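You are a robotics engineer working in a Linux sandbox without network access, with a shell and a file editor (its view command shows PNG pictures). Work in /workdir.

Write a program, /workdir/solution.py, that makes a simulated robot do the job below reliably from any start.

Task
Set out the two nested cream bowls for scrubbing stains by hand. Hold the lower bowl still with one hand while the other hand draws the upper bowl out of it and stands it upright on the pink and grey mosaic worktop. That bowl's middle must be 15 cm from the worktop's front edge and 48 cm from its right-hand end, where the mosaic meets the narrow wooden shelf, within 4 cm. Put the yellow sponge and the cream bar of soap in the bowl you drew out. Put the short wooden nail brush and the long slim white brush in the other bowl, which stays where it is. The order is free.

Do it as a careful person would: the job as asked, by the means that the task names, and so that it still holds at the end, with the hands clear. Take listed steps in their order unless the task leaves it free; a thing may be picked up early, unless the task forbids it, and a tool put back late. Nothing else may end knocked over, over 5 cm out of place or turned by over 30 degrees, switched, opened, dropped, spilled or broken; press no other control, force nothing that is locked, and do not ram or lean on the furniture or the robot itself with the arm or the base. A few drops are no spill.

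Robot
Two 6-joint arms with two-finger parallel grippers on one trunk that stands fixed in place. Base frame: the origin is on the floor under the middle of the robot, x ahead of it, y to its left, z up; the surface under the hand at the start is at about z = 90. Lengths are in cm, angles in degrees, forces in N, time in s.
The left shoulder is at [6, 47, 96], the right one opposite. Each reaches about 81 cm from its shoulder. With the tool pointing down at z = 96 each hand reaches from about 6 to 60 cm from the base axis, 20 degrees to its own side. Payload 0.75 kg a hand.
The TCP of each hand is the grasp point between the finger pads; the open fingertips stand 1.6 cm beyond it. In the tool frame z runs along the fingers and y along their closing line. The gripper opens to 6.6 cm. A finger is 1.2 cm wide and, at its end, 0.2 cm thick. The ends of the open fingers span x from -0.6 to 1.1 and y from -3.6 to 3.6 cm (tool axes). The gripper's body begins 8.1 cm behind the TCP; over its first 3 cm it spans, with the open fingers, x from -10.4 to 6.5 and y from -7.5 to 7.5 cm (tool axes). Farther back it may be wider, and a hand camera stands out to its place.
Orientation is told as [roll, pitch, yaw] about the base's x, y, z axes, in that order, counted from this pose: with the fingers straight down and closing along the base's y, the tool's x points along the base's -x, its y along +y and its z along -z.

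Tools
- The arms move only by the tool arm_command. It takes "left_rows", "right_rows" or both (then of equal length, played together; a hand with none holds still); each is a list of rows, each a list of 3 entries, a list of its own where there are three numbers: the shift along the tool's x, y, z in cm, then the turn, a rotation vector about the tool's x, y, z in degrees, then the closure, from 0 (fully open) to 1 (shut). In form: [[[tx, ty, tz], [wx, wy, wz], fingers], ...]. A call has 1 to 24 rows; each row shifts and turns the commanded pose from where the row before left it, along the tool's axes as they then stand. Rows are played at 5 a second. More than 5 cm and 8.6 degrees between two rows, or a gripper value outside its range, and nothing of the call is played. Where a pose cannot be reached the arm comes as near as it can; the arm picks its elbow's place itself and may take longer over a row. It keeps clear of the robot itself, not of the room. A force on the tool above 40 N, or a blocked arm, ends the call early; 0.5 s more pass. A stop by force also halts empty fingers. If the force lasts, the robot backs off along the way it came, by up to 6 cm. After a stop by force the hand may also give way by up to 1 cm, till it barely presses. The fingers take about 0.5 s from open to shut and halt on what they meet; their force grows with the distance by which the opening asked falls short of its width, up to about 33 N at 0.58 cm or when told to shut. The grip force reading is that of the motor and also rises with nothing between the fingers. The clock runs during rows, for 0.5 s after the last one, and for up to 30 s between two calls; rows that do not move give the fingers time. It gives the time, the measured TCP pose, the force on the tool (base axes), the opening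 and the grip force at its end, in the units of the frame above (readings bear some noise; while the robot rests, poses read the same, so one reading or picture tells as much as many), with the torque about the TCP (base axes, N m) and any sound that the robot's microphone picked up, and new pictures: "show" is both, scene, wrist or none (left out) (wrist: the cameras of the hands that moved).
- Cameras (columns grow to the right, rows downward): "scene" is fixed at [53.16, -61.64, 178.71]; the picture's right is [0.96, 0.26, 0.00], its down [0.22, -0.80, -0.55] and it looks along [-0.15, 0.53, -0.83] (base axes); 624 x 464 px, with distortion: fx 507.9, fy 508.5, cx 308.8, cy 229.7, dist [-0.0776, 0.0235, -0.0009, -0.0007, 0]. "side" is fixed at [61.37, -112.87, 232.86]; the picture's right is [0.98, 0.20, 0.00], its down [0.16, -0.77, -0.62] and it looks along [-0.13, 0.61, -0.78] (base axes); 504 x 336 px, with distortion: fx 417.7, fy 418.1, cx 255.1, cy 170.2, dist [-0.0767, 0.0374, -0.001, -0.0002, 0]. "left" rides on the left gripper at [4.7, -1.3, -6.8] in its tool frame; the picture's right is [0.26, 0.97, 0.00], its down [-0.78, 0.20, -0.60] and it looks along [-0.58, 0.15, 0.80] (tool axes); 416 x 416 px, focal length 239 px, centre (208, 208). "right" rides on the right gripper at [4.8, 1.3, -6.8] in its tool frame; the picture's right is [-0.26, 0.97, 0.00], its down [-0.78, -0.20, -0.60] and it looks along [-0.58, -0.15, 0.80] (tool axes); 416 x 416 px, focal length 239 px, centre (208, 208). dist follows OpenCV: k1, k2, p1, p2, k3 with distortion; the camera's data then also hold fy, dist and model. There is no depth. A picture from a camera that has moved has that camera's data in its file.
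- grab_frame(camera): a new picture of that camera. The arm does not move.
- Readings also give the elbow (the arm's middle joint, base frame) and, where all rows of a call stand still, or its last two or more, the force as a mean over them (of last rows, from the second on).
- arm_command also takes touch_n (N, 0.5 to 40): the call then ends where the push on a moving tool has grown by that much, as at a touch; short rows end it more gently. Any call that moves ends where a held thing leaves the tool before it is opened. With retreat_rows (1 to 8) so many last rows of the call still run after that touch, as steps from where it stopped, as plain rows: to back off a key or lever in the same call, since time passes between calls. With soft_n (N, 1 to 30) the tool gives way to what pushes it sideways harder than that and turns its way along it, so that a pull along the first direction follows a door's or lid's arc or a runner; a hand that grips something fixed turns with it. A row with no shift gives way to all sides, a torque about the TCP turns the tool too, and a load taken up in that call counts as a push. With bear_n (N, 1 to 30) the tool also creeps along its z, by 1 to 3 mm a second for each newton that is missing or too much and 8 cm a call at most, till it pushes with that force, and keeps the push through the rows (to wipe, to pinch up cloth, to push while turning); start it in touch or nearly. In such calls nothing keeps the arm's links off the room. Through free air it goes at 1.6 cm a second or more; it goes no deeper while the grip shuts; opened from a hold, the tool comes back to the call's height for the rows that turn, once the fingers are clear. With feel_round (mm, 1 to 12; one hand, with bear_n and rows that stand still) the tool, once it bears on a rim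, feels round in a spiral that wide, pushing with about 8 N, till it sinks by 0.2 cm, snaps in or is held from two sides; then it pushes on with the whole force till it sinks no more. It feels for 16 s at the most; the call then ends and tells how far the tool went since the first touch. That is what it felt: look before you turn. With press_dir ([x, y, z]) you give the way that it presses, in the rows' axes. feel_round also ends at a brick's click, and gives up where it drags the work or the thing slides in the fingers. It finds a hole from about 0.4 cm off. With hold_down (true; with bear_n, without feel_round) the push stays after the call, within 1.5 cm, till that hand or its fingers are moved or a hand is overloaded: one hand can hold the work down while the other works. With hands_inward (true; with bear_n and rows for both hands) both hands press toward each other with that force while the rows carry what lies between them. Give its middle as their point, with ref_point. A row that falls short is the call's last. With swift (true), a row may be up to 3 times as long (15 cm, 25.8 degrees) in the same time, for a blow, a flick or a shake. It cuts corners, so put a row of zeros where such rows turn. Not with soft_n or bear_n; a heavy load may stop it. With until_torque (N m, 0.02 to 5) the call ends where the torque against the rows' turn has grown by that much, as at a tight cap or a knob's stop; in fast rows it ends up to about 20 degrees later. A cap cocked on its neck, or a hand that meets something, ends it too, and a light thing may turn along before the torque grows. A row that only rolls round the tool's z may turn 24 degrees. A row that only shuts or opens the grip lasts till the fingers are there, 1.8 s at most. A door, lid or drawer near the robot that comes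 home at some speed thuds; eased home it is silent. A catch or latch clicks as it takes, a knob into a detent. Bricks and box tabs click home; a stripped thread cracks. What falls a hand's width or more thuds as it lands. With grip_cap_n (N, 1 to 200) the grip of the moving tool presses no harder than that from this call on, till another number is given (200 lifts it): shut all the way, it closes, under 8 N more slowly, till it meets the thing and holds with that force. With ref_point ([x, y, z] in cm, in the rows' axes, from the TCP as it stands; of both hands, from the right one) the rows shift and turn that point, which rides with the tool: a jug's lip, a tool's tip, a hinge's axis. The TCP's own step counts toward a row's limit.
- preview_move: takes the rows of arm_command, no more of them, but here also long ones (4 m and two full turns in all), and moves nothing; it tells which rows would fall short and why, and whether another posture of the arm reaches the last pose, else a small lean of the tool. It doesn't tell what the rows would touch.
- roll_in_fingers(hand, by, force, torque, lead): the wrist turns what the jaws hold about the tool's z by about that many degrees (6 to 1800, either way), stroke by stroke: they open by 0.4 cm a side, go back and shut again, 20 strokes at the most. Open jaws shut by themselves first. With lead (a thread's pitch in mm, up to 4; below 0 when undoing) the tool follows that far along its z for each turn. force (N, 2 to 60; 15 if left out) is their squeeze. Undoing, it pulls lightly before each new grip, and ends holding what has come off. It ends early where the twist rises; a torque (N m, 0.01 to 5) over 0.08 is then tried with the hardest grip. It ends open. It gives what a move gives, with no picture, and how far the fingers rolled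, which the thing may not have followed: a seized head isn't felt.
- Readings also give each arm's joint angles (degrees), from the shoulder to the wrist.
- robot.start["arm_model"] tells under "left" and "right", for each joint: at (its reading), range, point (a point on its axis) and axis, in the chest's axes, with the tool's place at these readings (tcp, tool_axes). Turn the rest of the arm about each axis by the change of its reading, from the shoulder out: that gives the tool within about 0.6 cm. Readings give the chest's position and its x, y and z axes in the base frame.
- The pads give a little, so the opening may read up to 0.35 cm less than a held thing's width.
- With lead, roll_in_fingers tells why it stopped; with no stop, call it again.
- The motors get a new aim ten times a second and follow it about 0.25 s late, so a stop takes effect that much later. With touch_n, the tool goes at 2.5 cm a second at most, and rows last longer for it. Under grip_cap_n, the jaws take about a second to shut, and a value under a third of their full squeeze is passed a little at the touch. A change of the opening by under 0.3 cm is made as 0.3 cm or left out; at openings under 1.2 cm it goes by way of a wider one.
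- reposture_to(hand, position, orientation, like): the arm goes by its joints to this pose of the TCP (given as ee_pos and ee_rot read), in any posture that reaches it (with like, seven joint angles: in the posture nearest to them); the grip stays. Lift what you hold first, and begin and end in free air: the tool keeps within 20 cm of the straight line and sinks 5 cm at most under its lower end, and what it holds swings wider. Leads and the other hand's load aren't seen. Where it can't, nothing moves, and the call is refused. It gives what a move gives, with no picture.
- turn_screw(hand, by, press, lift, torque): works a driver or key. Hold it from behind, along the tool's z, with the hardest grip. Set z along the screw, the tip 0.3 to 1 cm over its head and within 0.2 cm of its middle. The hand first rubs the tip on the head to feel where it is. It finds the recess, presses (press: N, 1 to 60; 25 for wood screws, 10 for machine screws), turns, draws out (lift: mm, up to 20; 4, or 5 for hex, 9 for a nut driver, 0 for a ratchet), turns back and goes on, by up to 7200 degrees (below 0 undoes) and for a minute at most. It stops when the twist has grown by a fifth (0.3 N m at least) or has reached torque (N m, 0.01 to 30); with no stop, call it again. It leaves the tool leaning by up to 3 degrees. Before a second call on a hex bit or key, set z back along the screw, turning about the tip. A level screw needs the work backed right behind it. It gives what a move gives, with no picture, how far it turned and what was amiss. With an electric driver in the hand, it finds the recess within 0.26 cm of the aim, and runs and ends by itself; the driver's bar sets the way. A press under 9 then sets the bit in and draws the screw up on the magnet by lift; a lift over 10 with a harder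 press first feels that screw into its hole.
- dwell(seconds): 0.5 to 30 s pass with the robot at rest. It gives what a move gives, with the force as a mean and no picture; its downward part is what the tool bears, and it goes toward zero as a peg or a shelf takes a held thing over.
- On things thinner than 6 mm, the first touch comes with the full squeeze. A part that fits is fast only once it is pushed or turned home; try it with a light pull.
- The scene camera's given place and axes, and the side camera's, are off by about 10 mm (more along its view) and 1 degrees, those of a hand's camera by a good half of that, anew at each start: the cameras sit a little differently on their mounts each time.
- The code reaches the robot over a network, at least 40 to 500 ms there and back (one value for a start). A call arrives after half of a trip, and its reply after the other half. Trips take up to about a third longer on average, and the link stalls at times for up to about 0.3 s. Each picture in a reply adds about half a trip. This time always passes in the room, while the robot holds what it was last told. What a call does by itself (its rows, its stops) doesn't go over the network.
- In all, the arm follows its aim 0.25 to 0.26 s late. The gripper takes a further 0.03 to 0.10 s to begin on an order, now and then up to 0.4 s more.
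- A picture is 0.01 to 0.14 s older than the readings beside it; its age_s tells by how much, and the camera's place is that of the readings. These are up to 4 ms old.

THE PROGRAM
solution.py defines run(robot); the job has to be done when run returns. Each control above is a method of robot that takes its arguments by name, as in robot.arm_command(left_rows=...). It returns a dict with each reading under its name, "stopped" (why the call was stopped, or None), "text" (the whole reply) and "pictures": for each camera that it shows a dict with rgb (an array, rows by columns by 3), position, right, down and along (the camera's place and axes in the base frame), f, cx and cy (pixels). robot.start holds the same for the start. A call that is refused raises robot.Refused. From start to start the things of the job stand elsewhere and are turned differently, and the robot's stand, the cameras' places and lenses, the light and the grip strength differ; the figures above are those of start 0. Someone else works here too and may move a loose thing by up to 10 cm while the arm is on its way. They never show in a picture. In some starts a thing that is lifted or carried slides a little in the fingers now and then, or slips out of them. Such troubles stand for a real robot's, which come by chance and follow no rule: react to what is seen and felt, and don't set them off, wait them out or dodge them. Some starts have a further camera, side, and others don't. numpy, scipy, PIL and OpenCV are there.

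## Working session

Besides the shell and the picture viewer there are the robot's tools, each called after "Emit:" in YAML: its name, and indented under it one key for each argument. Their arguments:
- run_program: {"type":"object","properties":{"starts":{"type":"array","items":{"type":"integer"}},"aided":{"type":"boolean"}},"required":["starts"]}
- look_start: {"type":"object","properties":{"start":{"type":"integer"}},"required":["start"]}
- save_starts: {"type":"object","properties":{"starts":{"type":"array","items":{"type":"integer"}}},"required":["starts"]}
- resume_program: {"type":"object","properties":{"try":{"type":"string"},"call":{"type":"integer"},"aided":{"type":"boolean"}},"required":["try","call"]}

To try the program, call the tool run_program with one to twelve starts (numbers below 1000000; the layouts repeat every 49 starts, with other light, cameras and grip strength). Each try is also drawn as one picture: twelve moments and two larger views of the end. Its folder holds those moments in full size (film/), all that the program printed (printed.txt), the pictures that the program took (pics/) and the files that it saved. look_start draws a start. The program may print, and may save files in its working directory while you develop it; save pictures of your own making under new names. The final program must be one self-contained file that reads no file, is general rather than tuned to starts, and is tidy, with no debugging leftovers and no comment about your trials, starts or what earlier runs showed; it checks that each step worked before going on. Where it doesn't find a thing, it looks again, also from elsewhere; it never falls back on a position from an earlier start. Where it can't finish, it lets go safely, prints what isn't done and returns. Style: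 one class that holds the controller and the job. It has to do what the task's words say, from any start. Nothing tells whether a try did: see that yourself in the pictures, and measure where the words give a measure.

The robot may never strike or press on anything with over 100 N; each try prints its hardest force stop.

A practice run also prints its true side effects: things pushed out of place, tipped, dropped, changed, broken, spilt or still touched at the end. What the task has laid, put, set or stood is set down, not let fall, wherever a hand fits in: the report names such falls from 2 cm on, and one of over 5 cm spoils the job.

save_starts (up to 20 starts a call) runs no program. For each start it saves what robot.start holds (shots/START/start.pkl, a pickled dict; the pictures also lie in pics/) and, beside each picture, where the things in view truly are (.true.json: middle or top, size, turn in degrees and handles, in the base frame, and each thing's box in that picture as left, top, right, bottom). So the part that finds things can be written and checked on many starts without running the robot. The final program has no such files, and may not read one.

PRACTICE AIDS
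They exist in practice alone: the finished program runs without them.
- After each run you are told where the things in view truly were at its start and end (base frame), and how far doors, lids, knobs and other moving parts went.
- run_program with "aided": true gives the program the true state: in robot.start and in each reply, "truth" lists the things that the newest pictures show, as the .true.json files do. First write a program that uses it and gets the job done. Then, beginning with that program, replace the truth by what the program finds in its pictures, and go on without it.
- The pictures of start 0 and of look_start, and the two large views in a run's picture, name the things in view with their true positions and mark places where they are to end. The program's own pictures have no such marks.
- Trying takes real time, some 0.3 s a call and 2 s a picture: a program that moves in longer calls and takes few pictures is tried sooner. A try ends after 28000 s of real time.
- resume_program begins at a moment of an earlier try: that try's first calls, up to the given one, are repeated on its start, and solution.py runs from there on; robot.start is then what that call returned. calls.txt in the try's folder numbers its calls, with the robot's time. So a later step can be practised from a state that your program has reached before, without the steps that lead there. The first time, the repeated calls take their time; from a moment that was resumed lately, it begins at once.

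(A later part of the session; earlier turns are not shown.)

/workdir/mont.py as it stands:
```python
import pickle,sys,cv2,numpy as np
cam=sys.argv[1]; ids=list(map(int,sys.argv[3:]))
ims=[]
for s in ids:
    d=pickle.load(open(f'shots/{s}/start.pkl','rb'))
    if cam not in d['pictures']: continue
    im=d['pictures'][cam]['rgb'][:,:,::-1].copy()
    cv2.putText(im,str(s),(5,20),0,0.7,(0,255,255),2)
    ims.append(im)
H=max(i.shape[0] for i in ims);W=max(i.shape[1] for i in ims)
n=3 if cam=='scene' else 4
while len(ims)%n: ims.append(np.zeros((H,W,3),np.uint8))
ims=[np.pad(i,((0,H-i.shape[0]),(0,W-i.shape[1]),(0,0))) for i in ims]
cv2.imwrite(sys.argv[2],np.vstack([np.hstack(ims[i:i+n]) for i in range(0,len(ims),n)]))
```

View /workdir/v/m1.png

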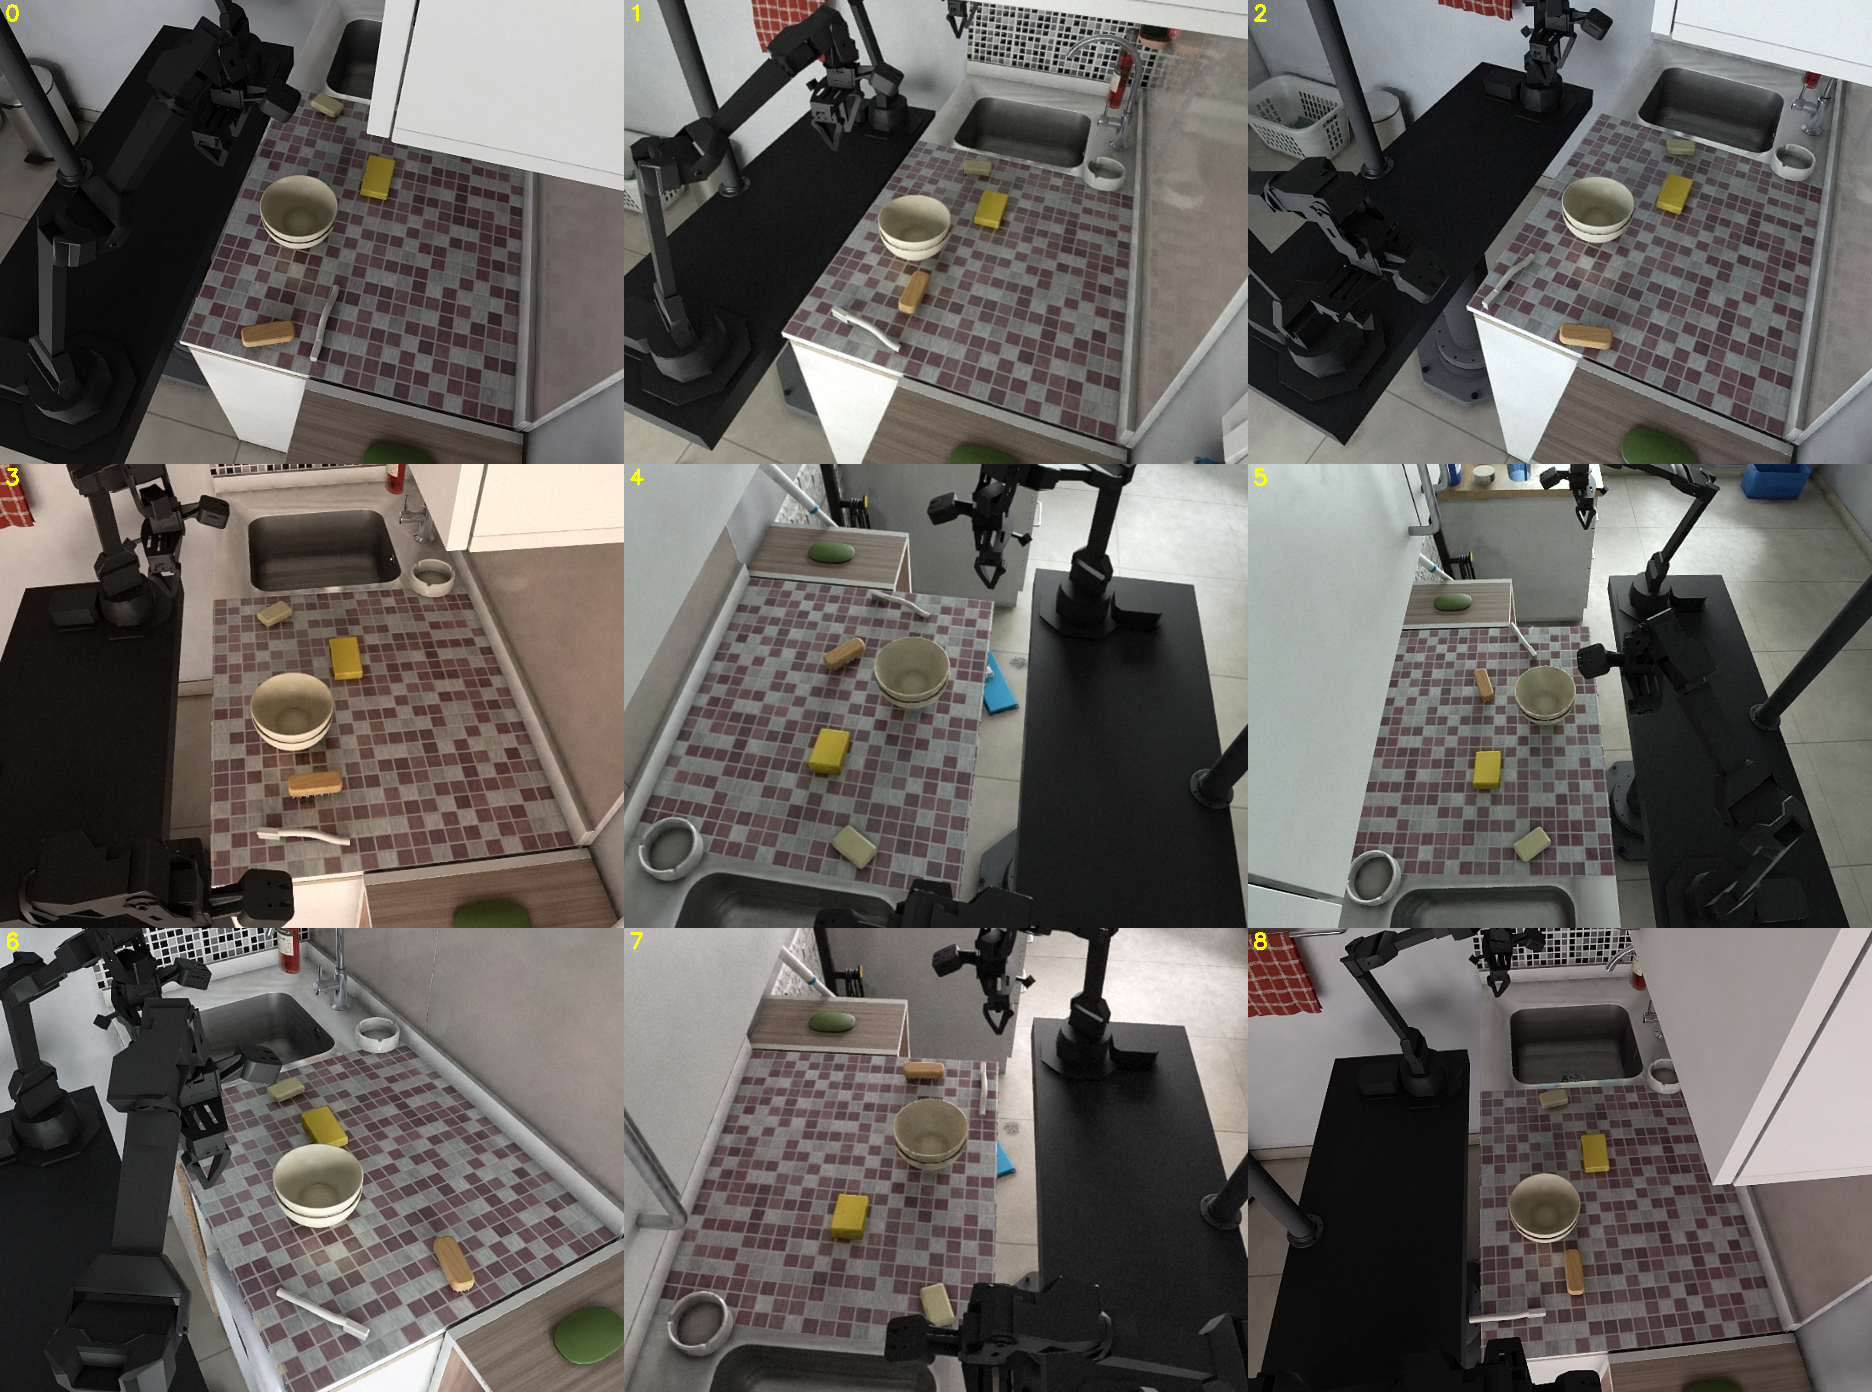

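```bash
cd /workdir; cat > summ2.py <<'E'
import json,pickle,glob,sys
import numpy as np
def truth(s):
    T={}
    for f in glob.glob(f'shots/{s}/pics/*.true.json'):
        for t in json.load(open(f))['things']:
            n=t['name']
            if n=='cereal bowl': n= 'upper' if t['centre'][2]>94.5 else 'lower'
            T[n]=t
    return T
if __name__=='__main__':
  for s in range(40):
    d=pickle.load(open(f'shots/{s}/start.pkl','rb'))
    T=truth(s)
    w=np.array(T['mosaic worktop']['top'][:2])
    o=w-[23,31]
    f=lambda n:(np.round(np.array(T[n]['centre'][:2])-o,1).tolist(),T[n].get('yaw')) if n in T else None
    print(s,'S' if 'side' in d['pictures'] else '-',w,T['mosaic worktop']['yaw'],T['mosaic worktop']['top'][2],'bowl',f('lower'),'sp',f('sponge'),'soap',f('soap bar'),'nail',f('nail brush'),'stain',f('stain brush'),[n for n in T if n not in('lower','upper','sponge','soap bar','nail brush','stain brush','mosaic worktop','tap spout')])
E
python3 summ2.py; python3 mont.py scene v/m3.png 18 19 20 21 22 23 24 25 26; python3 mont.py scene v/m4.png 27 28 29 30 31 32 33 34 35 36 37 38
```

```text
0 S [49. -1.] -90.0 90.0 bowl ([11.7, 26.0], -90.0) sp ([25.0, 43.5], None) soap ([8.7, 62.9], 67.0) nail ([12.6, 1.9], 24.0) stain ([21.8, 7.4], 177.0) []
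1 S [49. -6.] -90.0 90.0 bowl ([12.4, 26.0], -90.0) sp ([25.0, 43.5], None) soap ([17.0, 59.0], 101.0) nail ([17.4, 13.0], -90.0) stain ([11.7, 2.9], 78.0) []
2 S [54.  4.] -90.0 90.0 bowl ([12.1, 26.0], -90.0) sp ([25.0, 43.5], None) soap ([21.4, 61.3], -71.0) nail ([21.0, -0.3], -164.0) stain ([1.7, 5.6], 171.0) []
3 S [54.  4.] -90.0 90.0 bowl ([12.6, 26.0], -90.0) sp ([25.0, 43.5], None) soap ([11.1, 59.7], 122.0) nail ([15.3, 12.9], 1.0) stain ([12.4, 3.9], 78.0) []
4 S [54. -6.] -90.0 90.0 bowl ([11.4, 26.0], -90.0) sp ([25.0, 43.5], None) soap ([16.1, 61.2], 59.0) nail ([27.6, 19.5], -134.0) stain ([18.3, 2.0], -109.0) []
5 S [54.  4.] -90.0 90.0 bowl ([10.8, 26.0], -90.0) sp ([25.0, 43.5], None) soap ([14.5, 60.6], -55.0) nail ([27.2, 19.2], -72.0) stain ([17.1, 2.7], 28.0) []
6 S [54. -1.] -90.0 90.0 bowl ([15.0, 26.0], -90.0) sp ([25.0, 43.5], None) soap ([24.0, 59.0], 97.0) nail ([28.1, 4.8], 77.0) stain ([5.9, 7.3], -147.0) []
7 S [54. -1.] -90.0 90.0 bowl ([10.7, 26.0], -90.0) sp ([25.0, 43.5], None) soap ([6.9, 59.8], 21.0) nail ([14.2, 3.5], -178.0) stain ([0.2, 7.2], -179.0) []
8 S [49. -1.] -90.0 90.0 bowl ([11.5, 26.0], -90.0) sp ([25.0, 43.5], None) soap ([16.5, 62.2], 100.0) nail ([16.5, 13.0], -90.0) stain ([2.3, 5.4], -90.0) ['soap box lid']
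9 S [49. -1.] -90.0 90.0 bowl ([12.3, 26.0], -90.0) sp ([25.0, 43.5], None) soap ([16.5, 62.0], -88.0) nail ([29.0, 10.8], -144.0) stain ([4.8, 10.6], -118.0) []
10 S [49. -1.] -90.0 90.0 bowl ([12.3, 26.0], -90.0) sp ([25.0, 43.5], None) soap ([17.1, 62.4], 24.0) nail ([16.9, 0.7], -92.0) stain ([2.5, 12.3], -104.0) ['detergent drawer', 'soap box lid']
11 S [49. -1.] -90.0 90.0 bowl ([11.1, 26.0], -90.0) sp ([25.0, 43.5], None) soap ([16.6, 60.2], 171.0) nail ([25.4, 8.6], -95.0) stain ([5.9, 10.1], 89.0) []
12 S [49. -1.] -90.0 90.0 bowl ([11.5, 26.0], -90.0) sp ([25.0, 43.5], None) soap ([22.5, 59.7], 7.0) nail ([5.4, 11.2], 8.0) stain ([7.9, 4.2], 73.0) []
13 S [49. -1.] -90.0 90.0 bowl ([11.0, 26.0], -90.0) sp ([25.0, 43.5], None) soap ([3.4, 60.7], -137.0) nail ([29.5, 15.4], 27.0) stain ([8.4, 3.6], -32.0) []
14 S [59.  9.] -90.0 90.0 bowl ([12.3, 26.0], -90.0) sp ([25.0, 43.5], None) soap ([12.0, 62.9], 96.0) nail ([21.6, 12.2], 166.0) stain ([10.8, -0.4], 89.0) []
15 S [54. -1.] -90.0 90.0 bowl ([13.4, 26.0], -90.0) sp ([25.0, 43.5], None) soap ([18.7, 62.0], -2.0) nail ([31.6, 7.1], 93.0) stain ([6.4, 7.5], -126.0) []
16 S [54. -1.] -90.0 90.0 bowl ([12.3, 26.0], -90.0) sp ([25.0, 43.5], None) soap ([24.6, 60.4], 3.0) nail ([12.9, 11.3], 14.0) stain ([5.3, 1.7], -77.0) []
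17 S [49. -1.] -90.0 90.0 bowl ([15.0, 26.0], -90.0) sp ([25.0, 43.5], None) soap ([11.6, 62.2], 155.0) nail ([30.4, 7.6], 40.0) stain ([3.6, 4.1], 92.0) ['soap box lid']
18 S [49.  4.] -90.0 90.0 bowl ([12.1, 26.0], -90.0) sp ([25.0, 43.5], None) soap ([18.5, 59.8], -154.0) nail ([8.7, 7.6], 41.0) stain ([23.5, 1.2], 55.0) ['soap box lid']
19 S [49.  4.] -90.0 90.0 bowl ([12.2, 26.0], -90.0) sp ([25.0, 43.5], None) soap ([8.3, 61.5], -63.0) nail ([16.1, 11.8], 8.0) stain ([4.1, 2.9], 9.0) ['soap box lid']
20 S [54. -1.] -90.0 90.0 bowl ([12.3, 26.0], -90.0) sp ([25.0, 43.5], None) soap ([8.7, 59.6], 124.0) nail ([21.6, 9.4], 88.0) stain ([4.6, 1.8], 71.0) []
21 S [49. -1.] -90.0 90.0 bowl ([12.9, 26.0], -90.0) sp ([25.0, 43.5], None) soap ([24.3, 62.1], -107.0) nail ([16.0, 0.2], -160.0) stain ([4.8, 3.2], 26.0) []
22 S [49. -6.] -90.0 90.0 bowl ([11.9, 26.0], -90.0) sp ([25.0, 43.5], None) soap ([22.1, 60.1], -112.0) nail ([21.5, 11.0], 25.0) stain ([12.2, 4.9], -90.0) []
23 S [49.  4.] -90.0 90.0 bowl ([11.8, 26.0], -90.0) sp ([25.0, 43.5], None) soap ([4.4, 60.2], 23.0) nail ([13.5, 10.8], 171.0) stain ([9.9, 3.7], 100.0) ['soap box lid']
24 S [49. -1.] -90.0 90.0 bowl ([11.3, 26.0], -90.0) sp ([25.0, 43.5], None) soap ([16.6, 59.5], -90.0) nail ([23.7, 2.1], -40.0) stain ([6.2, 0.4], 73.0) []
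25 S [54. -1.] -90.0 90.0 bowl ([11.5, 26.0], -90.0) sp ([25.0, 43.5], None) soap ([14.7, 62.7], -15.0) nail ([27.5, 7.4], 81.0) stain ([15.7, 7.1], 140.0) []
26 S [49.  4.] -90.0 90.0 bowl ([13.2, 26.0], -90.0) sp ([25.0, 43.5], None) soap ([4.6, 62.0], 4.0) nail ([28.8, 7.7], -80.0) stain ([14.9, 3.7], -117.0) ['soap box lid']
27 S [54.  4.] -90.0 90.0 bowl ([11.9, 26.0], -90.0) sp ([25.0, 43.5], None) soap ([4.3, 60.2], 65.0) nail ([24.9, 24.4], -94.0) stain ([23.7, 2.8], -39.0) []
28 S [54. -6.] -90.0 90.0 bowl ([13.0, 26.0], -90.0) sp ([25.0, 43.5], None) soap ([19.8, 58.8], -82.0) nail ([27.3, 8.4], -3.0) stain ([0.9, 4.3], 18.0) []
29 S [54.  4.] -90.0 90.0 bowl ([11.9, 26.0], -90.0) sp ([25.0, 43.5], None) soap ([2.7, 60.7], -30.0) nail ([28.6, 8.9], -172.0) stain ([19.9, 5.0], 11.0) []
30 S [54. -1.] -90.0 90.0 bowl ([11.0, 26.0], -90.0) sp ([25.0, 43.5], None) soap ([18.7, 61.9], -172.0) nail ([12.8, 11.0], 0.0) stain ([13.7, 0.1], 93.0) []
31 S [49. -1.] -90.0 90.0 bowl ([15.0, 26.0], -90.0) sp ([25.0, 43.5], None) soap ([20.5, 61.4], 158.0) nail ([27.7, 10.6], -178.0) stain ([-0.2, 11.8], 24.0) []
32 S [49.  4.] -90.0 90.0 bowl ([10.7, 26.0], -90.0) sp ([25.0, 43.5], None) soap ([10.5, 60.7], -175.0) nail ([26.5, 17.6], -91.0) stain ([6.4, 2.9], 130.0) ['soap box lid']
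33 S [49. -1.] -90.0 90.0 bowl ([12.2, 26.0], -90.0) sp ([25.0, 43.5], None) soap ([10.0, 59.9], 157.0) nail ([27.2, 9.7], 163.0) stain ([6.3, 5.5], 177.0) []
34 S [49. -1.] -90.0 90.0 bowl ([11.5, 26.0], -90.0) sp ([25.0, 43.5], None) soap ([13.6, 61.5], -26.0) nail ([21.7, 5.0], -165.0) stain ([5.2, -0.8], -75.0) []
35 S [49.  4.] -90.0 90.0 bowl ([13.2, 26.0], -90.0) sp ([25.0, 43.5], None) soap ([10.3, 61.2], 158.0) nail ([27.1, 10.6], 96.0) stain ([18.7, 0.3], 90.0) ['soap box lid']
36 S [49. -6.] -90.0 90.0 bowl ([12.9, 26.0], -90.0) sp ([25.0, 43.5], None) soap ([6.8, 61.0], -71.0) nail ([12.1, 0.5], 180.0) stain ([20.3, 9.1], -98.0) []
37 S [54.  4.] -90.0 90.0 bowl ([10.6, 26.0], -90.0) sp ([25.0, 43.5], None) soap ([13.0, 61.8], 40.0) nail ([24.8, 17.8], -82.0) stain ([12.0, 6.7], 155.0) ['detergent drawer']
38 S [49. -1.] -90.0 90.0 bowl ([11.8, 26.0], -90.0) sp ([25.0, 43.5], None) soap ([13.4, 60.5], 65.0) nail ([13.9, 2.6], 109.0) stain ([2.9, 6.7], -138.0) []
39 S [54.  4.] -90.0 90.0 bowl ([15.0, 26.0], -90.0) sp ([25.0, 43.5], None) soap ([12.7, 60.3], -27.0) nail ([26.3, 2.5], -68.0) stain ([7.3, 4.2], 28.0) []
```

View /workdir/v/m2.png

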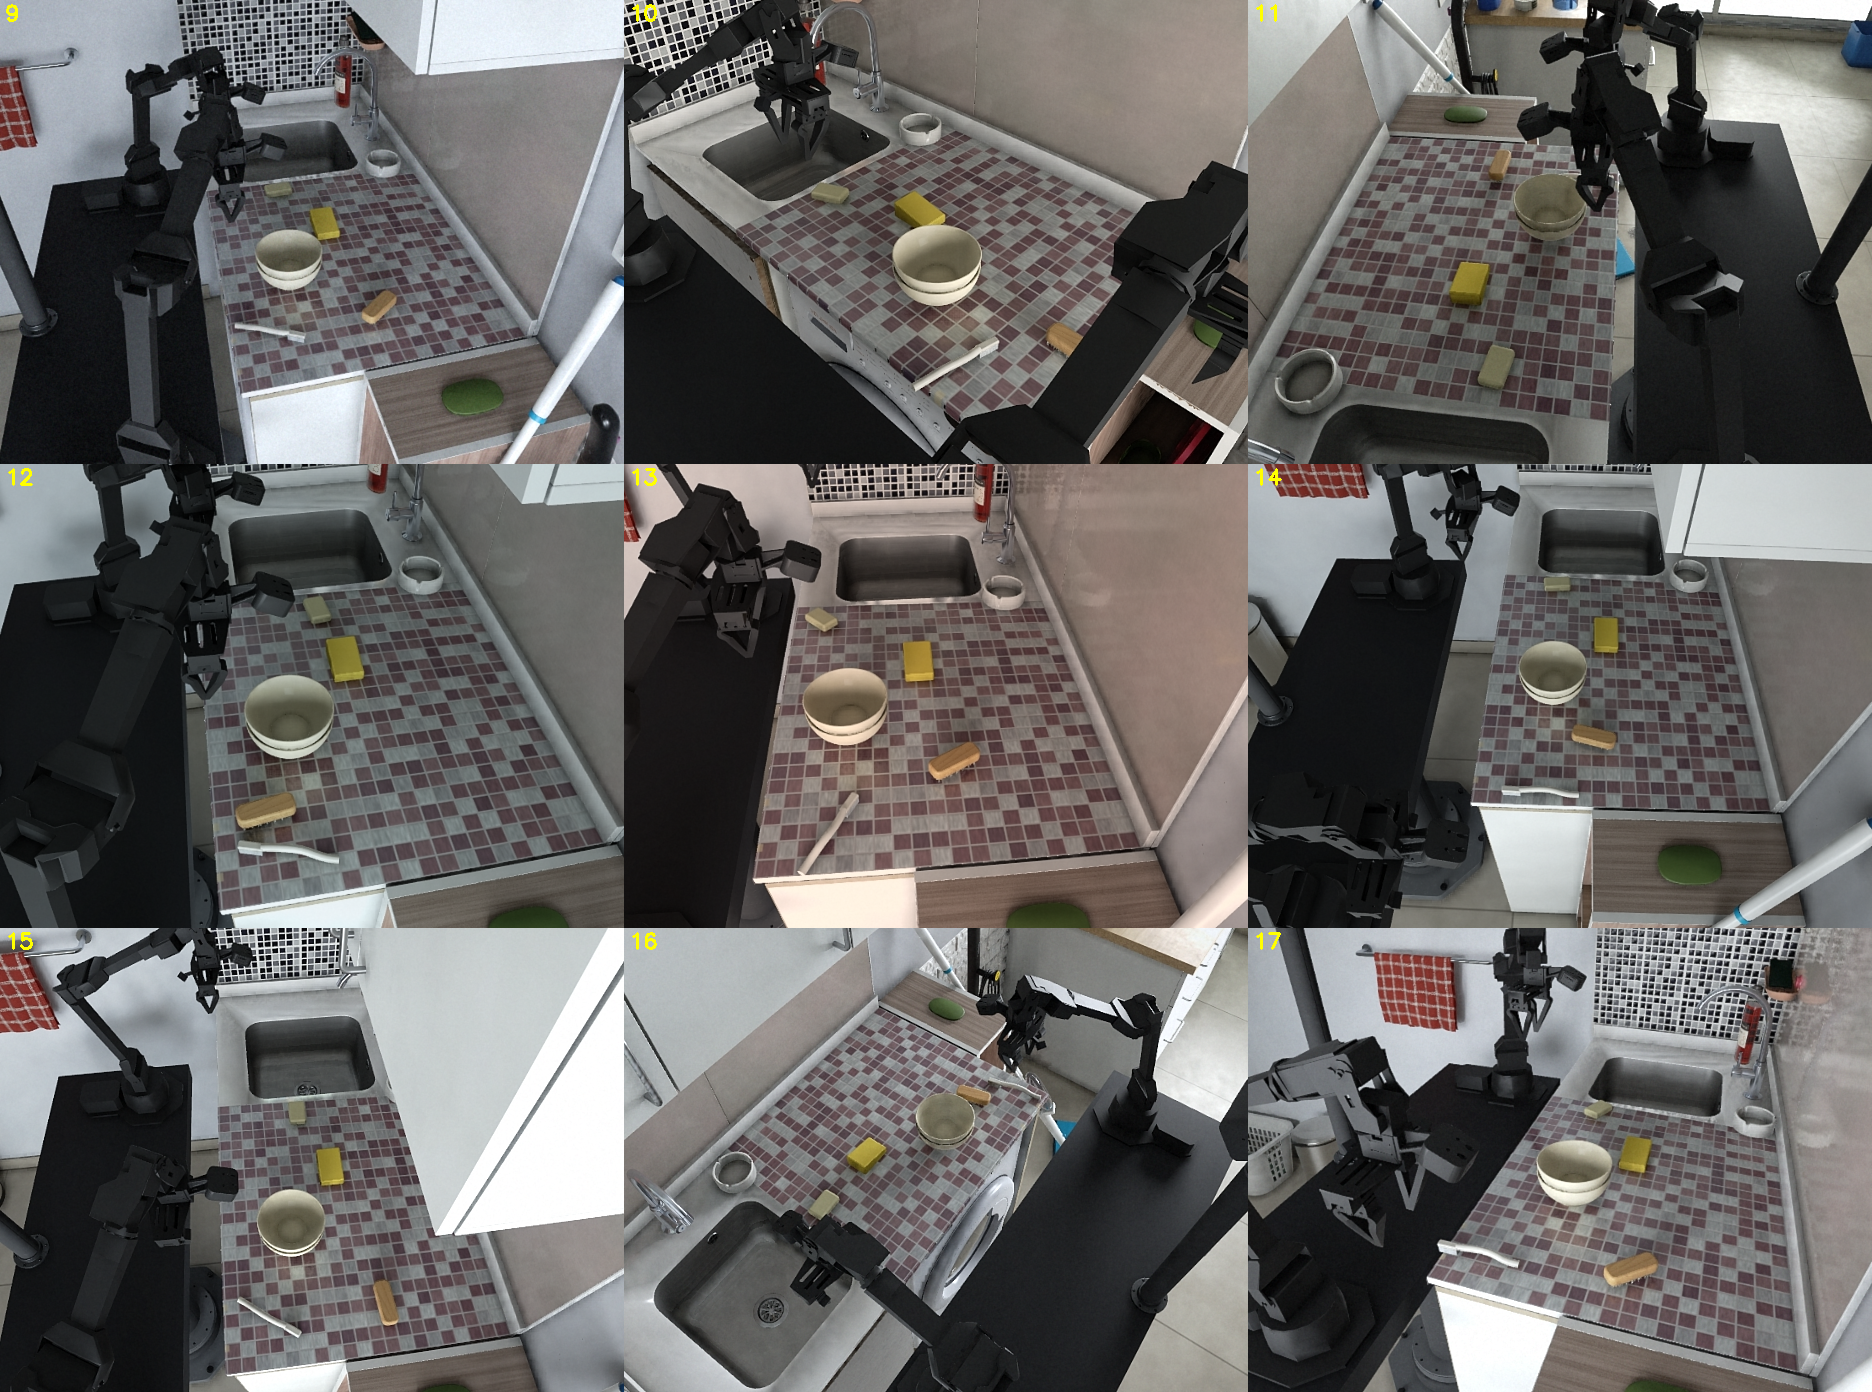

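View /workdir/v/m4.png

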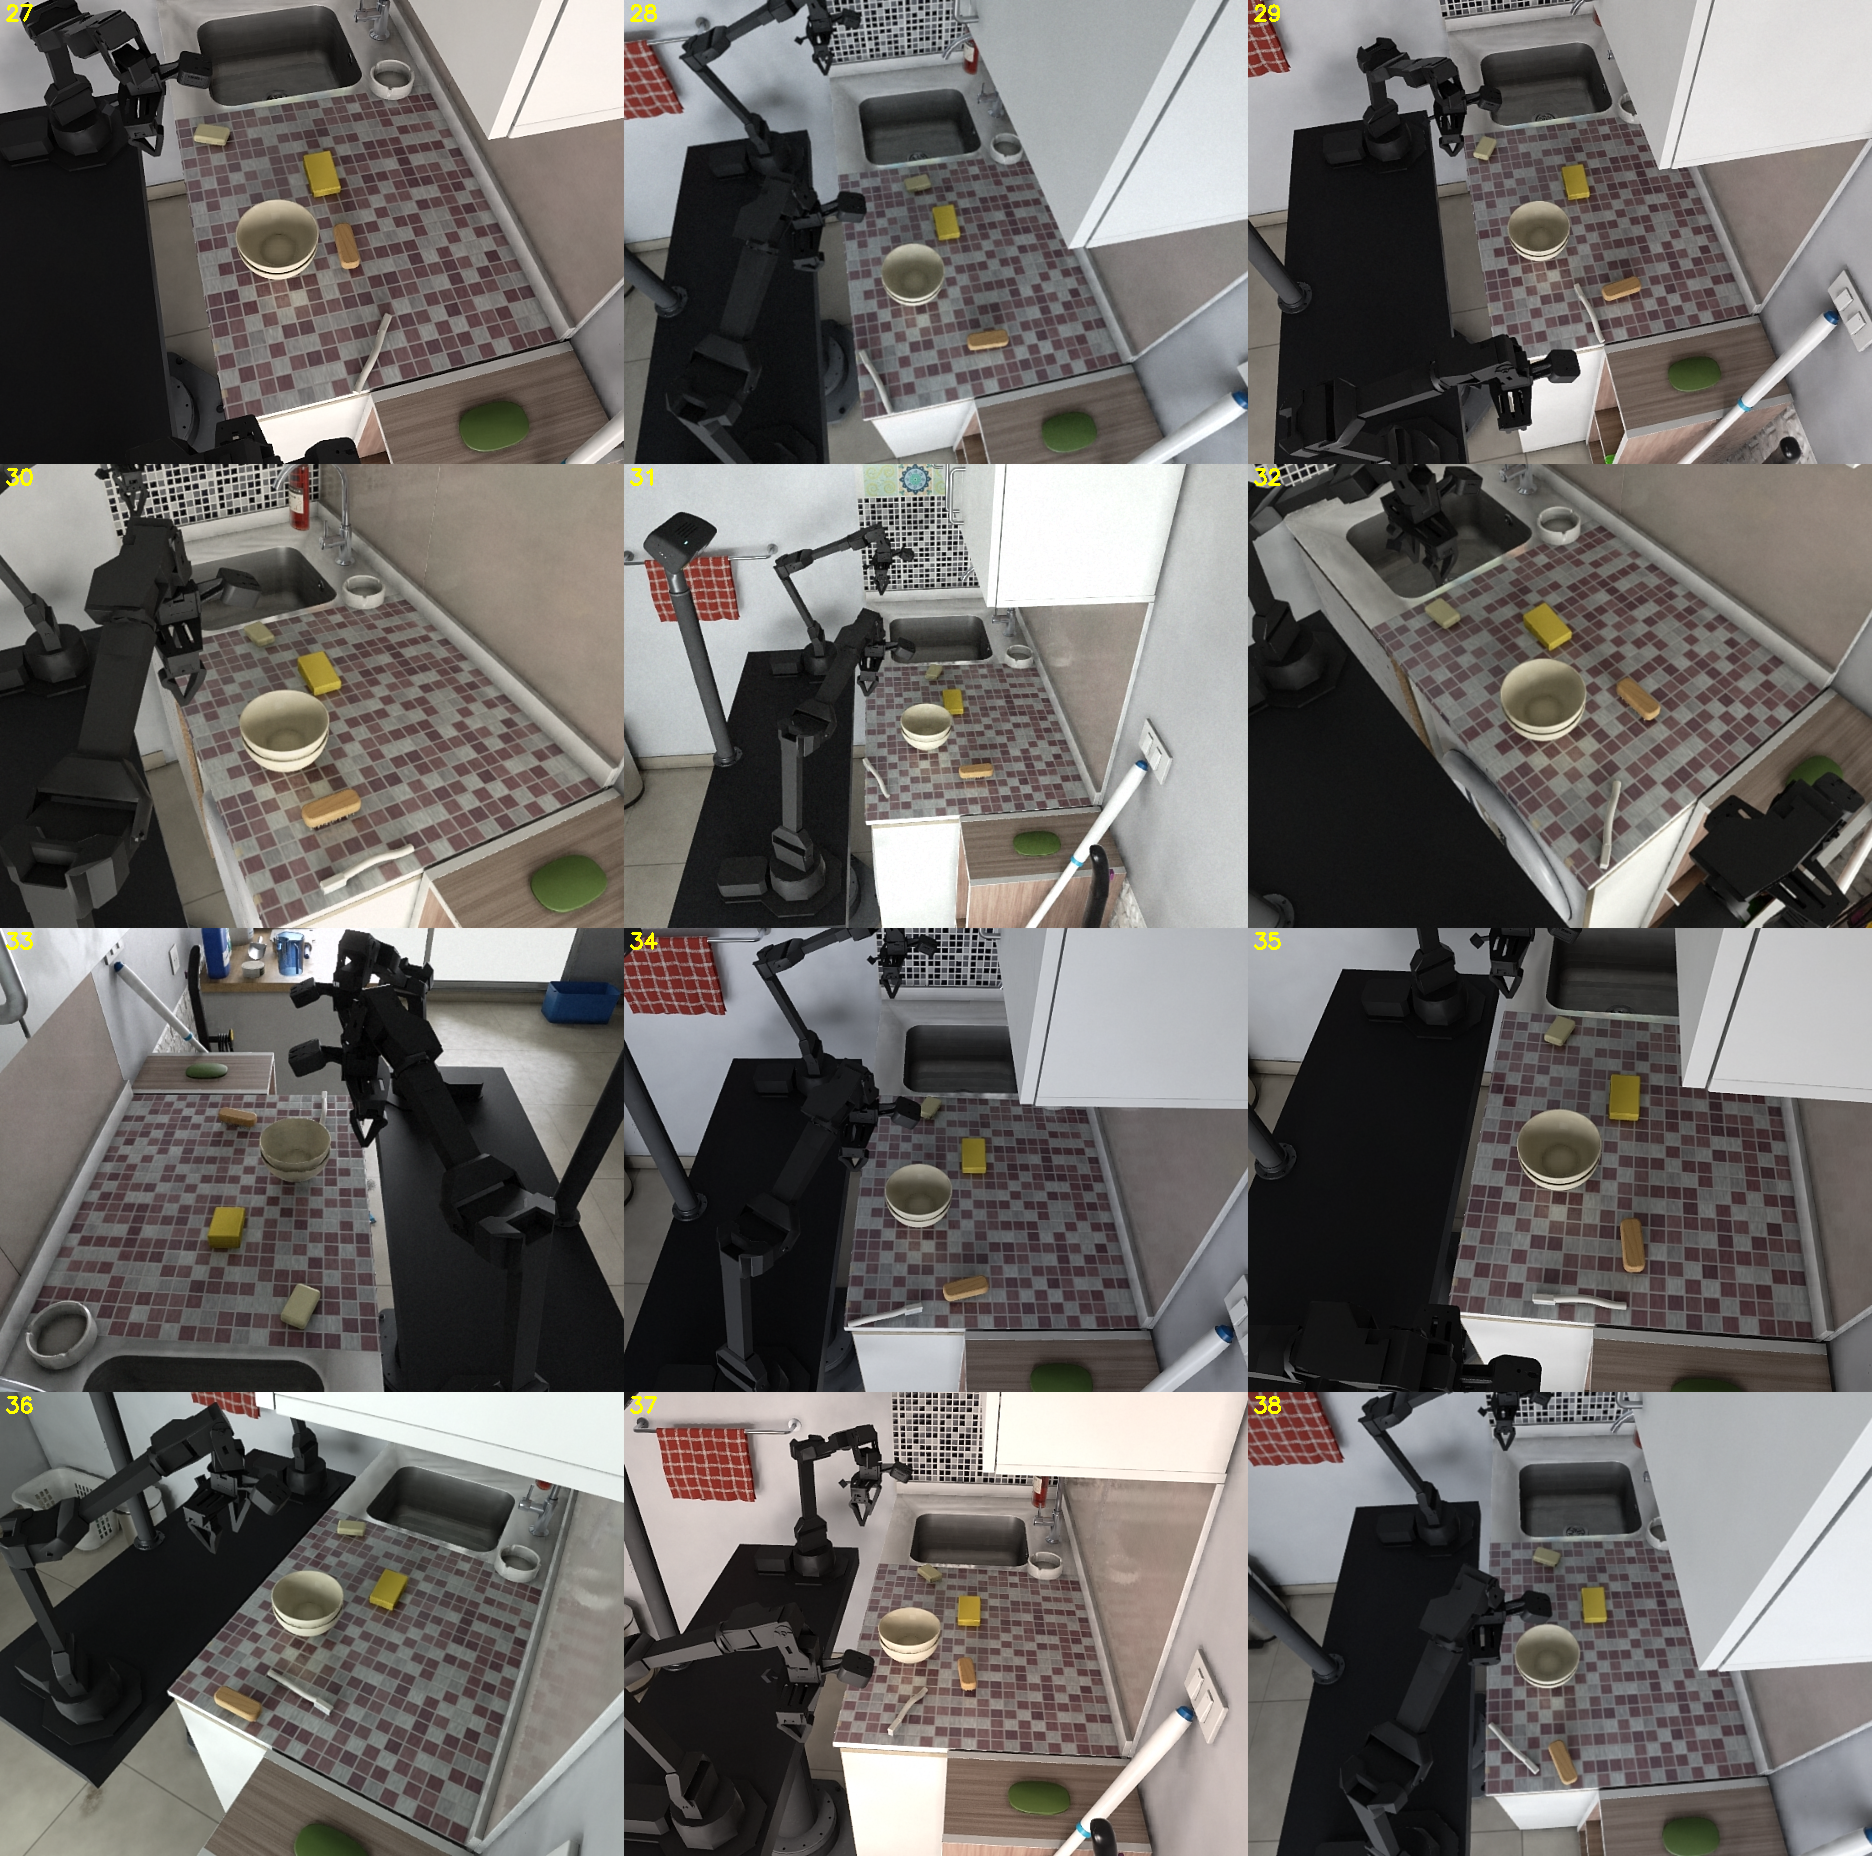

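```bash
cd /workdir; cat > geo.py <<'E'
import numpy as np, cv2, pickle
def project(c,P):
    d=np.asarray(P,float)-c['position']
    z=d@c['along']; x=d@c['right']/z; y=d@c['down']/z
    if 'dist' in c and c['dist'] is not None:
        k1,k2,p1,p2,k3=c['dist']; r=x*x+y*y; g=1+k1*r+k2*r*r+k3*r**3
        x,y=x*g+2*p1*x*y+p2*(r+2*x*x), y*g+p1*(r+2*y*y)+2*p2*x*y
    return np.stack([c['cx']+c['f']*x,c['cy']+c.get('fy',c['f'])*y],-1)
def top(c,z=90,x0=15,x1=100,y0=-55,y1=55,k=8):
    # picture: up = +x, left = +y
    xs=x1-np.arange(int((x1-x0)*k))/k; ys=y1-np.arange(int((y1-y0)*k))/k
    X,Y=np.meshgrid(xs,ys,indexing='ij')
    uv=project(c,np.stack([X,Y,np.full_like(X,z)],-1)).astype(np.float32)
    return cv2.remap(c['rgb'],uv[...,0],uv[...,1],cv2.INTER_CUBIC)
def load(s): return pickle.load(open(f'shots/{s}/start.pkl','rb'))
E
cat > t1.py <<'E'
from geo import *; from summ2 import truth
ims=[]
for s in [3,27,13,7]:
    d=load(s); T=truth(s); w=T['mosaic worktop']['top']
    im=top(d['pictures']['scene'])[:,:,::-1].copy()
    P=lambda x,y:(int((55-y)*8),int((100-x)*8))
    cv2.rectangle(im,P(w[0]-23,w[1]-31),P(w[0]+23,w[1]+31),(0,255,0),1)
    for x in range(20,100,10): cv2.putText(im,str(x),P(x,55),0,.4,(0,255,255)); cv2.line(im,P(x,55),P(x,52),(0,255,255))
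    for y in range(-50,55,10): cv2.putText(im,str(y),P(17,y),0,.4,(0,255,255)); cv2.line(im,P(15,y),P(20,y),(0,255,255))
    for n in T:
        if 'centre' in T[n]: cv2.circle(im,P(*T[n]['centre'][:2]),3,(255,0,255),-1)
    ims.append(im)
cv2.imwrite('v/t1.png',np.vstack([np.hstack(ims[:2]),np.hstack(ims[2:])]))
E
python3 t1.py
```

```text
(no output)
```

View /workdir/v/t1.png

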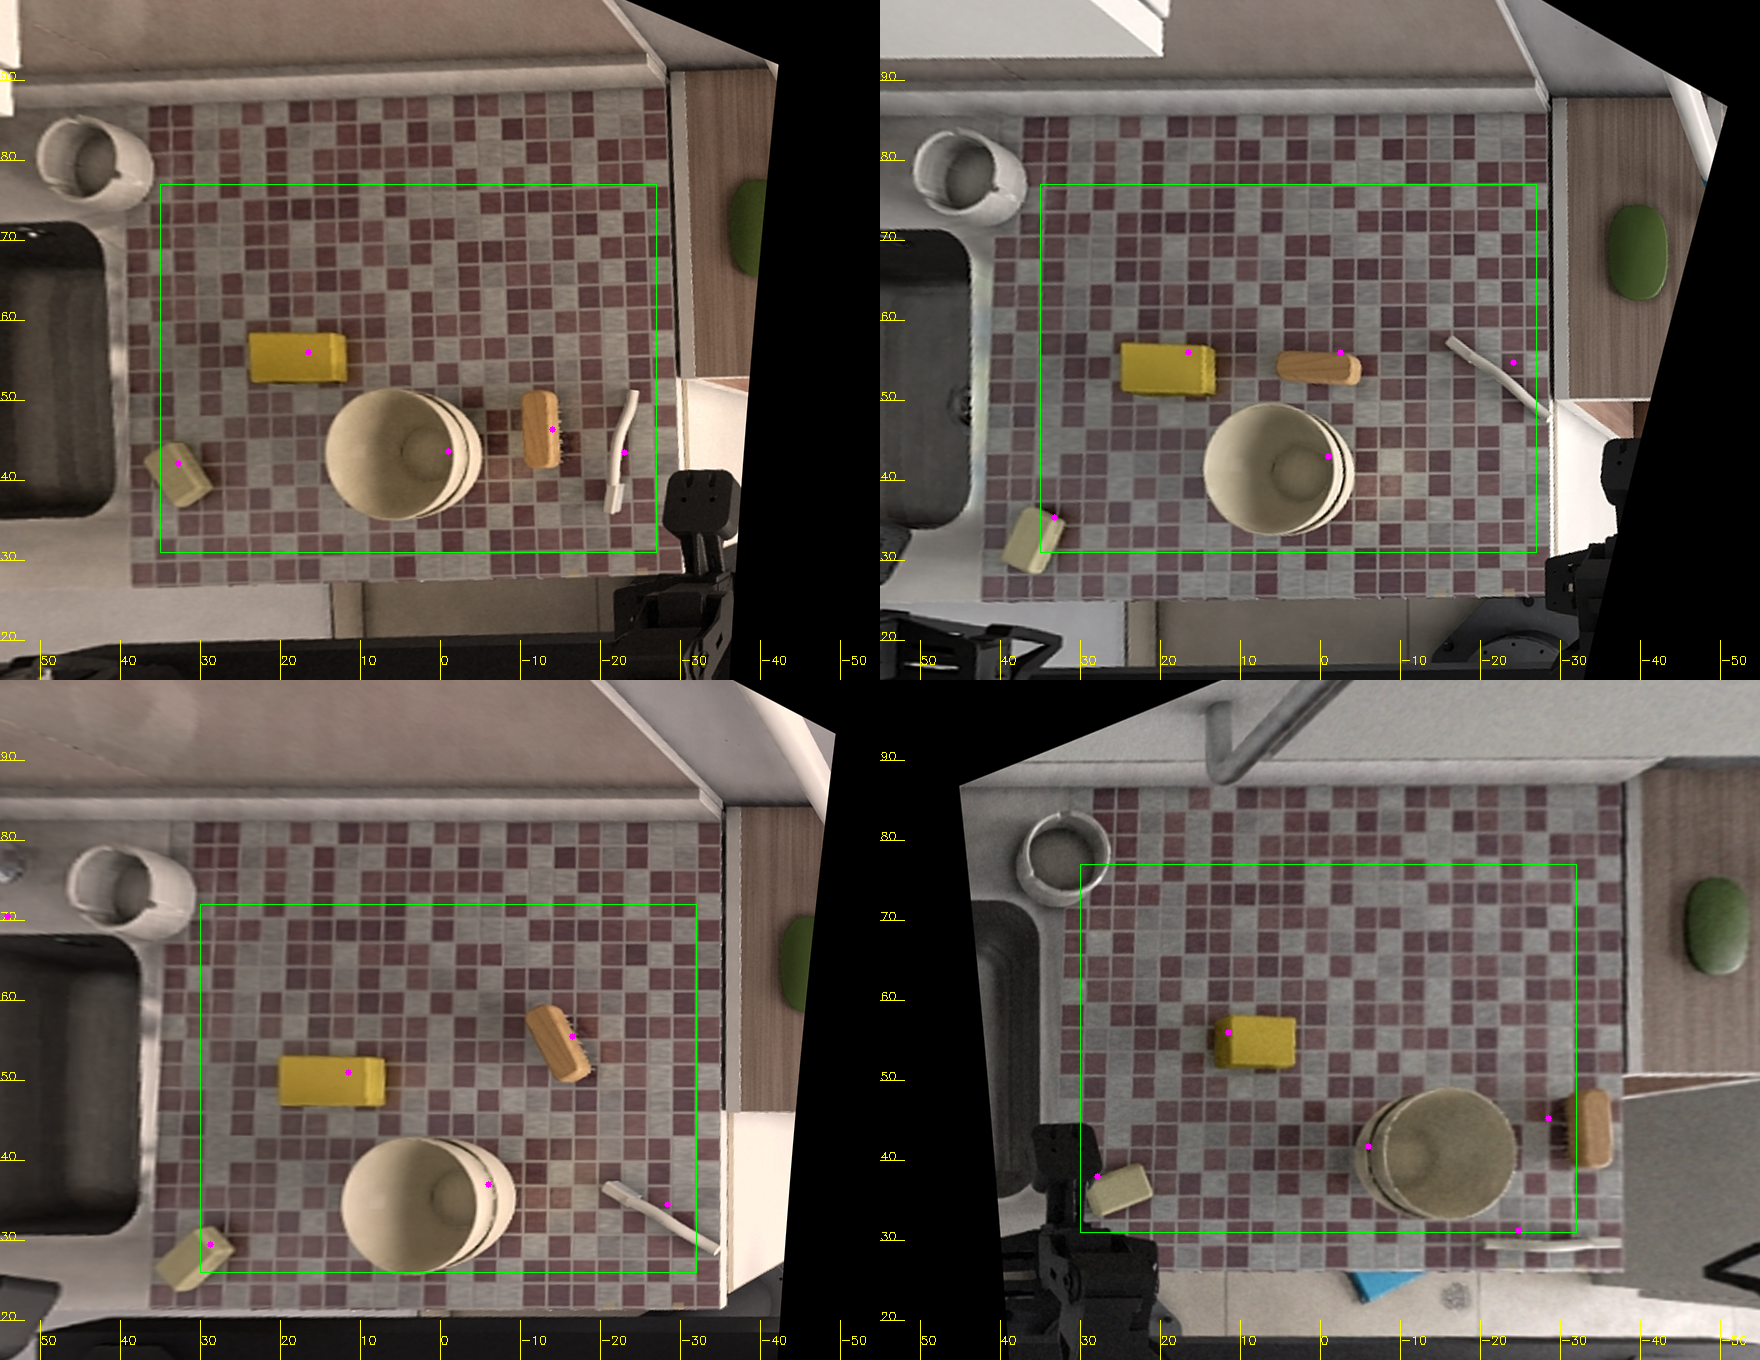

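View /workdir/runs/002_start1/pics/000_scene.png

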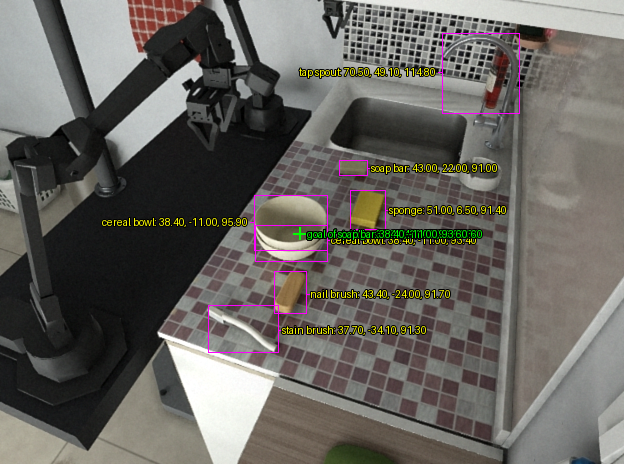

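```bash
cd /workdir; cat > base_exp.py <<'E'
import numpy as np, pickle, time
from scipy.spatial.transform import Rotation as Rot
R0=np.diag([-1.,1,-1])
def pose(r,h): return np.array(r[h+'_ee_pos'],float), Rot.from_euler('xyz',r[h+'_ee_rot'],degrees=True).as_matrix()@R0
def ori(az,tilt,roll=0):
    """fingers lean toward azimuth az by tilt; roll about tool z"""
    return Rot.from_euler('z',az,degrees=True).as_matrix()@Rot.from_euler('y',-tilt,degrees=True).as_matrix()@R0@Rot.from_euler('z',roll,degrees=True).as_matrix()
class X:
    def __init__(s,robot):
        s.r=robot; s.last=robot.start; s.cmd={h:pose(robot.start,h) for h in('left','right')}; s.g={'left':0,'right':0}; s.log=[]
    def move(s,h,p,R=None,g=None,step=3,ang=7,hold=0,tag='',**kw):
        p0,Ra=s.cmd[h]; p=np.array(p,float); R=Ra if R is None else R
        if g is not None: s.g[h]=g
        w=Rot.from_matrix(Ra.T@R).as_rotvec(degrees=True)
        n=max(1,int(np.ceil(max(np.linalg.norm(p-p0)/step,np.linalg.norm(w)/ang))))
        rows=[];Rc=Ra
        for i in range(n):
            rows.append([(Rc.T@(p-p0)/n).tolist(),(w/n).tolist(),s.g[h]]); Rc=Rc@Rot.from_rotvec(w/n,degrees=True).as_matrix()
        rows+=[[[0,0,0],[0,0,0],s.g[h]]]*hold
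        show=kw.pop('show',None)
        for i in range(0,len(rows),24):
            k=dict(kw)
            if show and i+24>=len(rows): k['show']=show
            r=s.r.arm_command(**{h+'_rows':rows[i:i+24]},**k)
        s.cmd[h]=(p,R); s.last=r
        q,Rq=pose(r,h)
        print(tag,h,'t',r['clock'],'cmd',p.round(2),'err',(q-p).round(2),'rot',Rot.from_matrix(Rq@R.T).as_rotvec(degrees=True).round(1),'F',r[h+'_wrist_force'],'w',r[h+'_gripper_width'],r[h+'_grasp_force'],'J',r[h+'_joint angles'],r['stopped'])
        s.log.append((tag,h,p,R,r)); return r
    def save(s): pickle.dump(s.log,open('log.pkl','wb'))
E
cat base_exp.py > solution.py; cat >> solution.py <<'E'
def run(robot):
    x=X(robot)
    T=robot.start['truth']; print(T if not isinstance(T,list) else T[:2])
    b=np.array([37.7,-6,90.])
    r=x.move('right',x.cmd['right'][0],hold=2,show='both',tag='still'); print(r['text']); print(r.keys())
    x.move('right',[30,-25,112],ori(0,0),show='wrist',tag='a')
    x.move('right',[30,-25,112],show='wrist',tag='a-again')
    x.move('right',[30,-25,111],tag='dn1')
    x.move('right',[30,-25,110],tag='dn1')
    x.move('right',[30.3,-25,110],tag='x.3')
    x.move('right',[30.6,-25,110],tag='x.3')
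    x.move('right',[30.9,-25,110],tag='x.3')
    x.move('right',[30.6,-25,110],tag='x-.3')
    x.move('right',[30.3,-25,110],tag='x-.3')
    x.move('right',[30.0,-25,110],tag='x-.3')
    u=np.array([np.cos(np.radians(55)),np.sin(np.radians(55)),0])
    x.move('right',b-u*14+[0,0,18],ori(55,0),show='wrist',tag='b')
    x.move('right',b-u*14+[0,0,12],ori(55,20),show='wrist',tag='c')
    x.move('right',b-u*14+[0,0,9],ori(55,45),show='both',tag='d')
    x.move('right',b-u*11+[0,0,7],ori(55,45),g=1,hold=3,show='both',tag='e')
    x.move('right',b-u*14+[0,0,9],ori(55,45),g=0.5,hold=3,show='wrist',tag='f')
    x.move('left',[30,20,112],ori(0,0),show='wrist',tag='g')
    x.move('left',[34,25,102],ori(0,0),show='wrist',tag='h')
    x.move('left',[34,12,106],ori(-60,10),show='both',tag='i')
    r=robot.grab_frame(camera='left'); print(r.keys(), r['text'])
    r=robot.preview_move(left_rows=[[[-40,0,0],[0,0,0],0]]); print(r)
    x.save()
E
```

```text
(no output)
```

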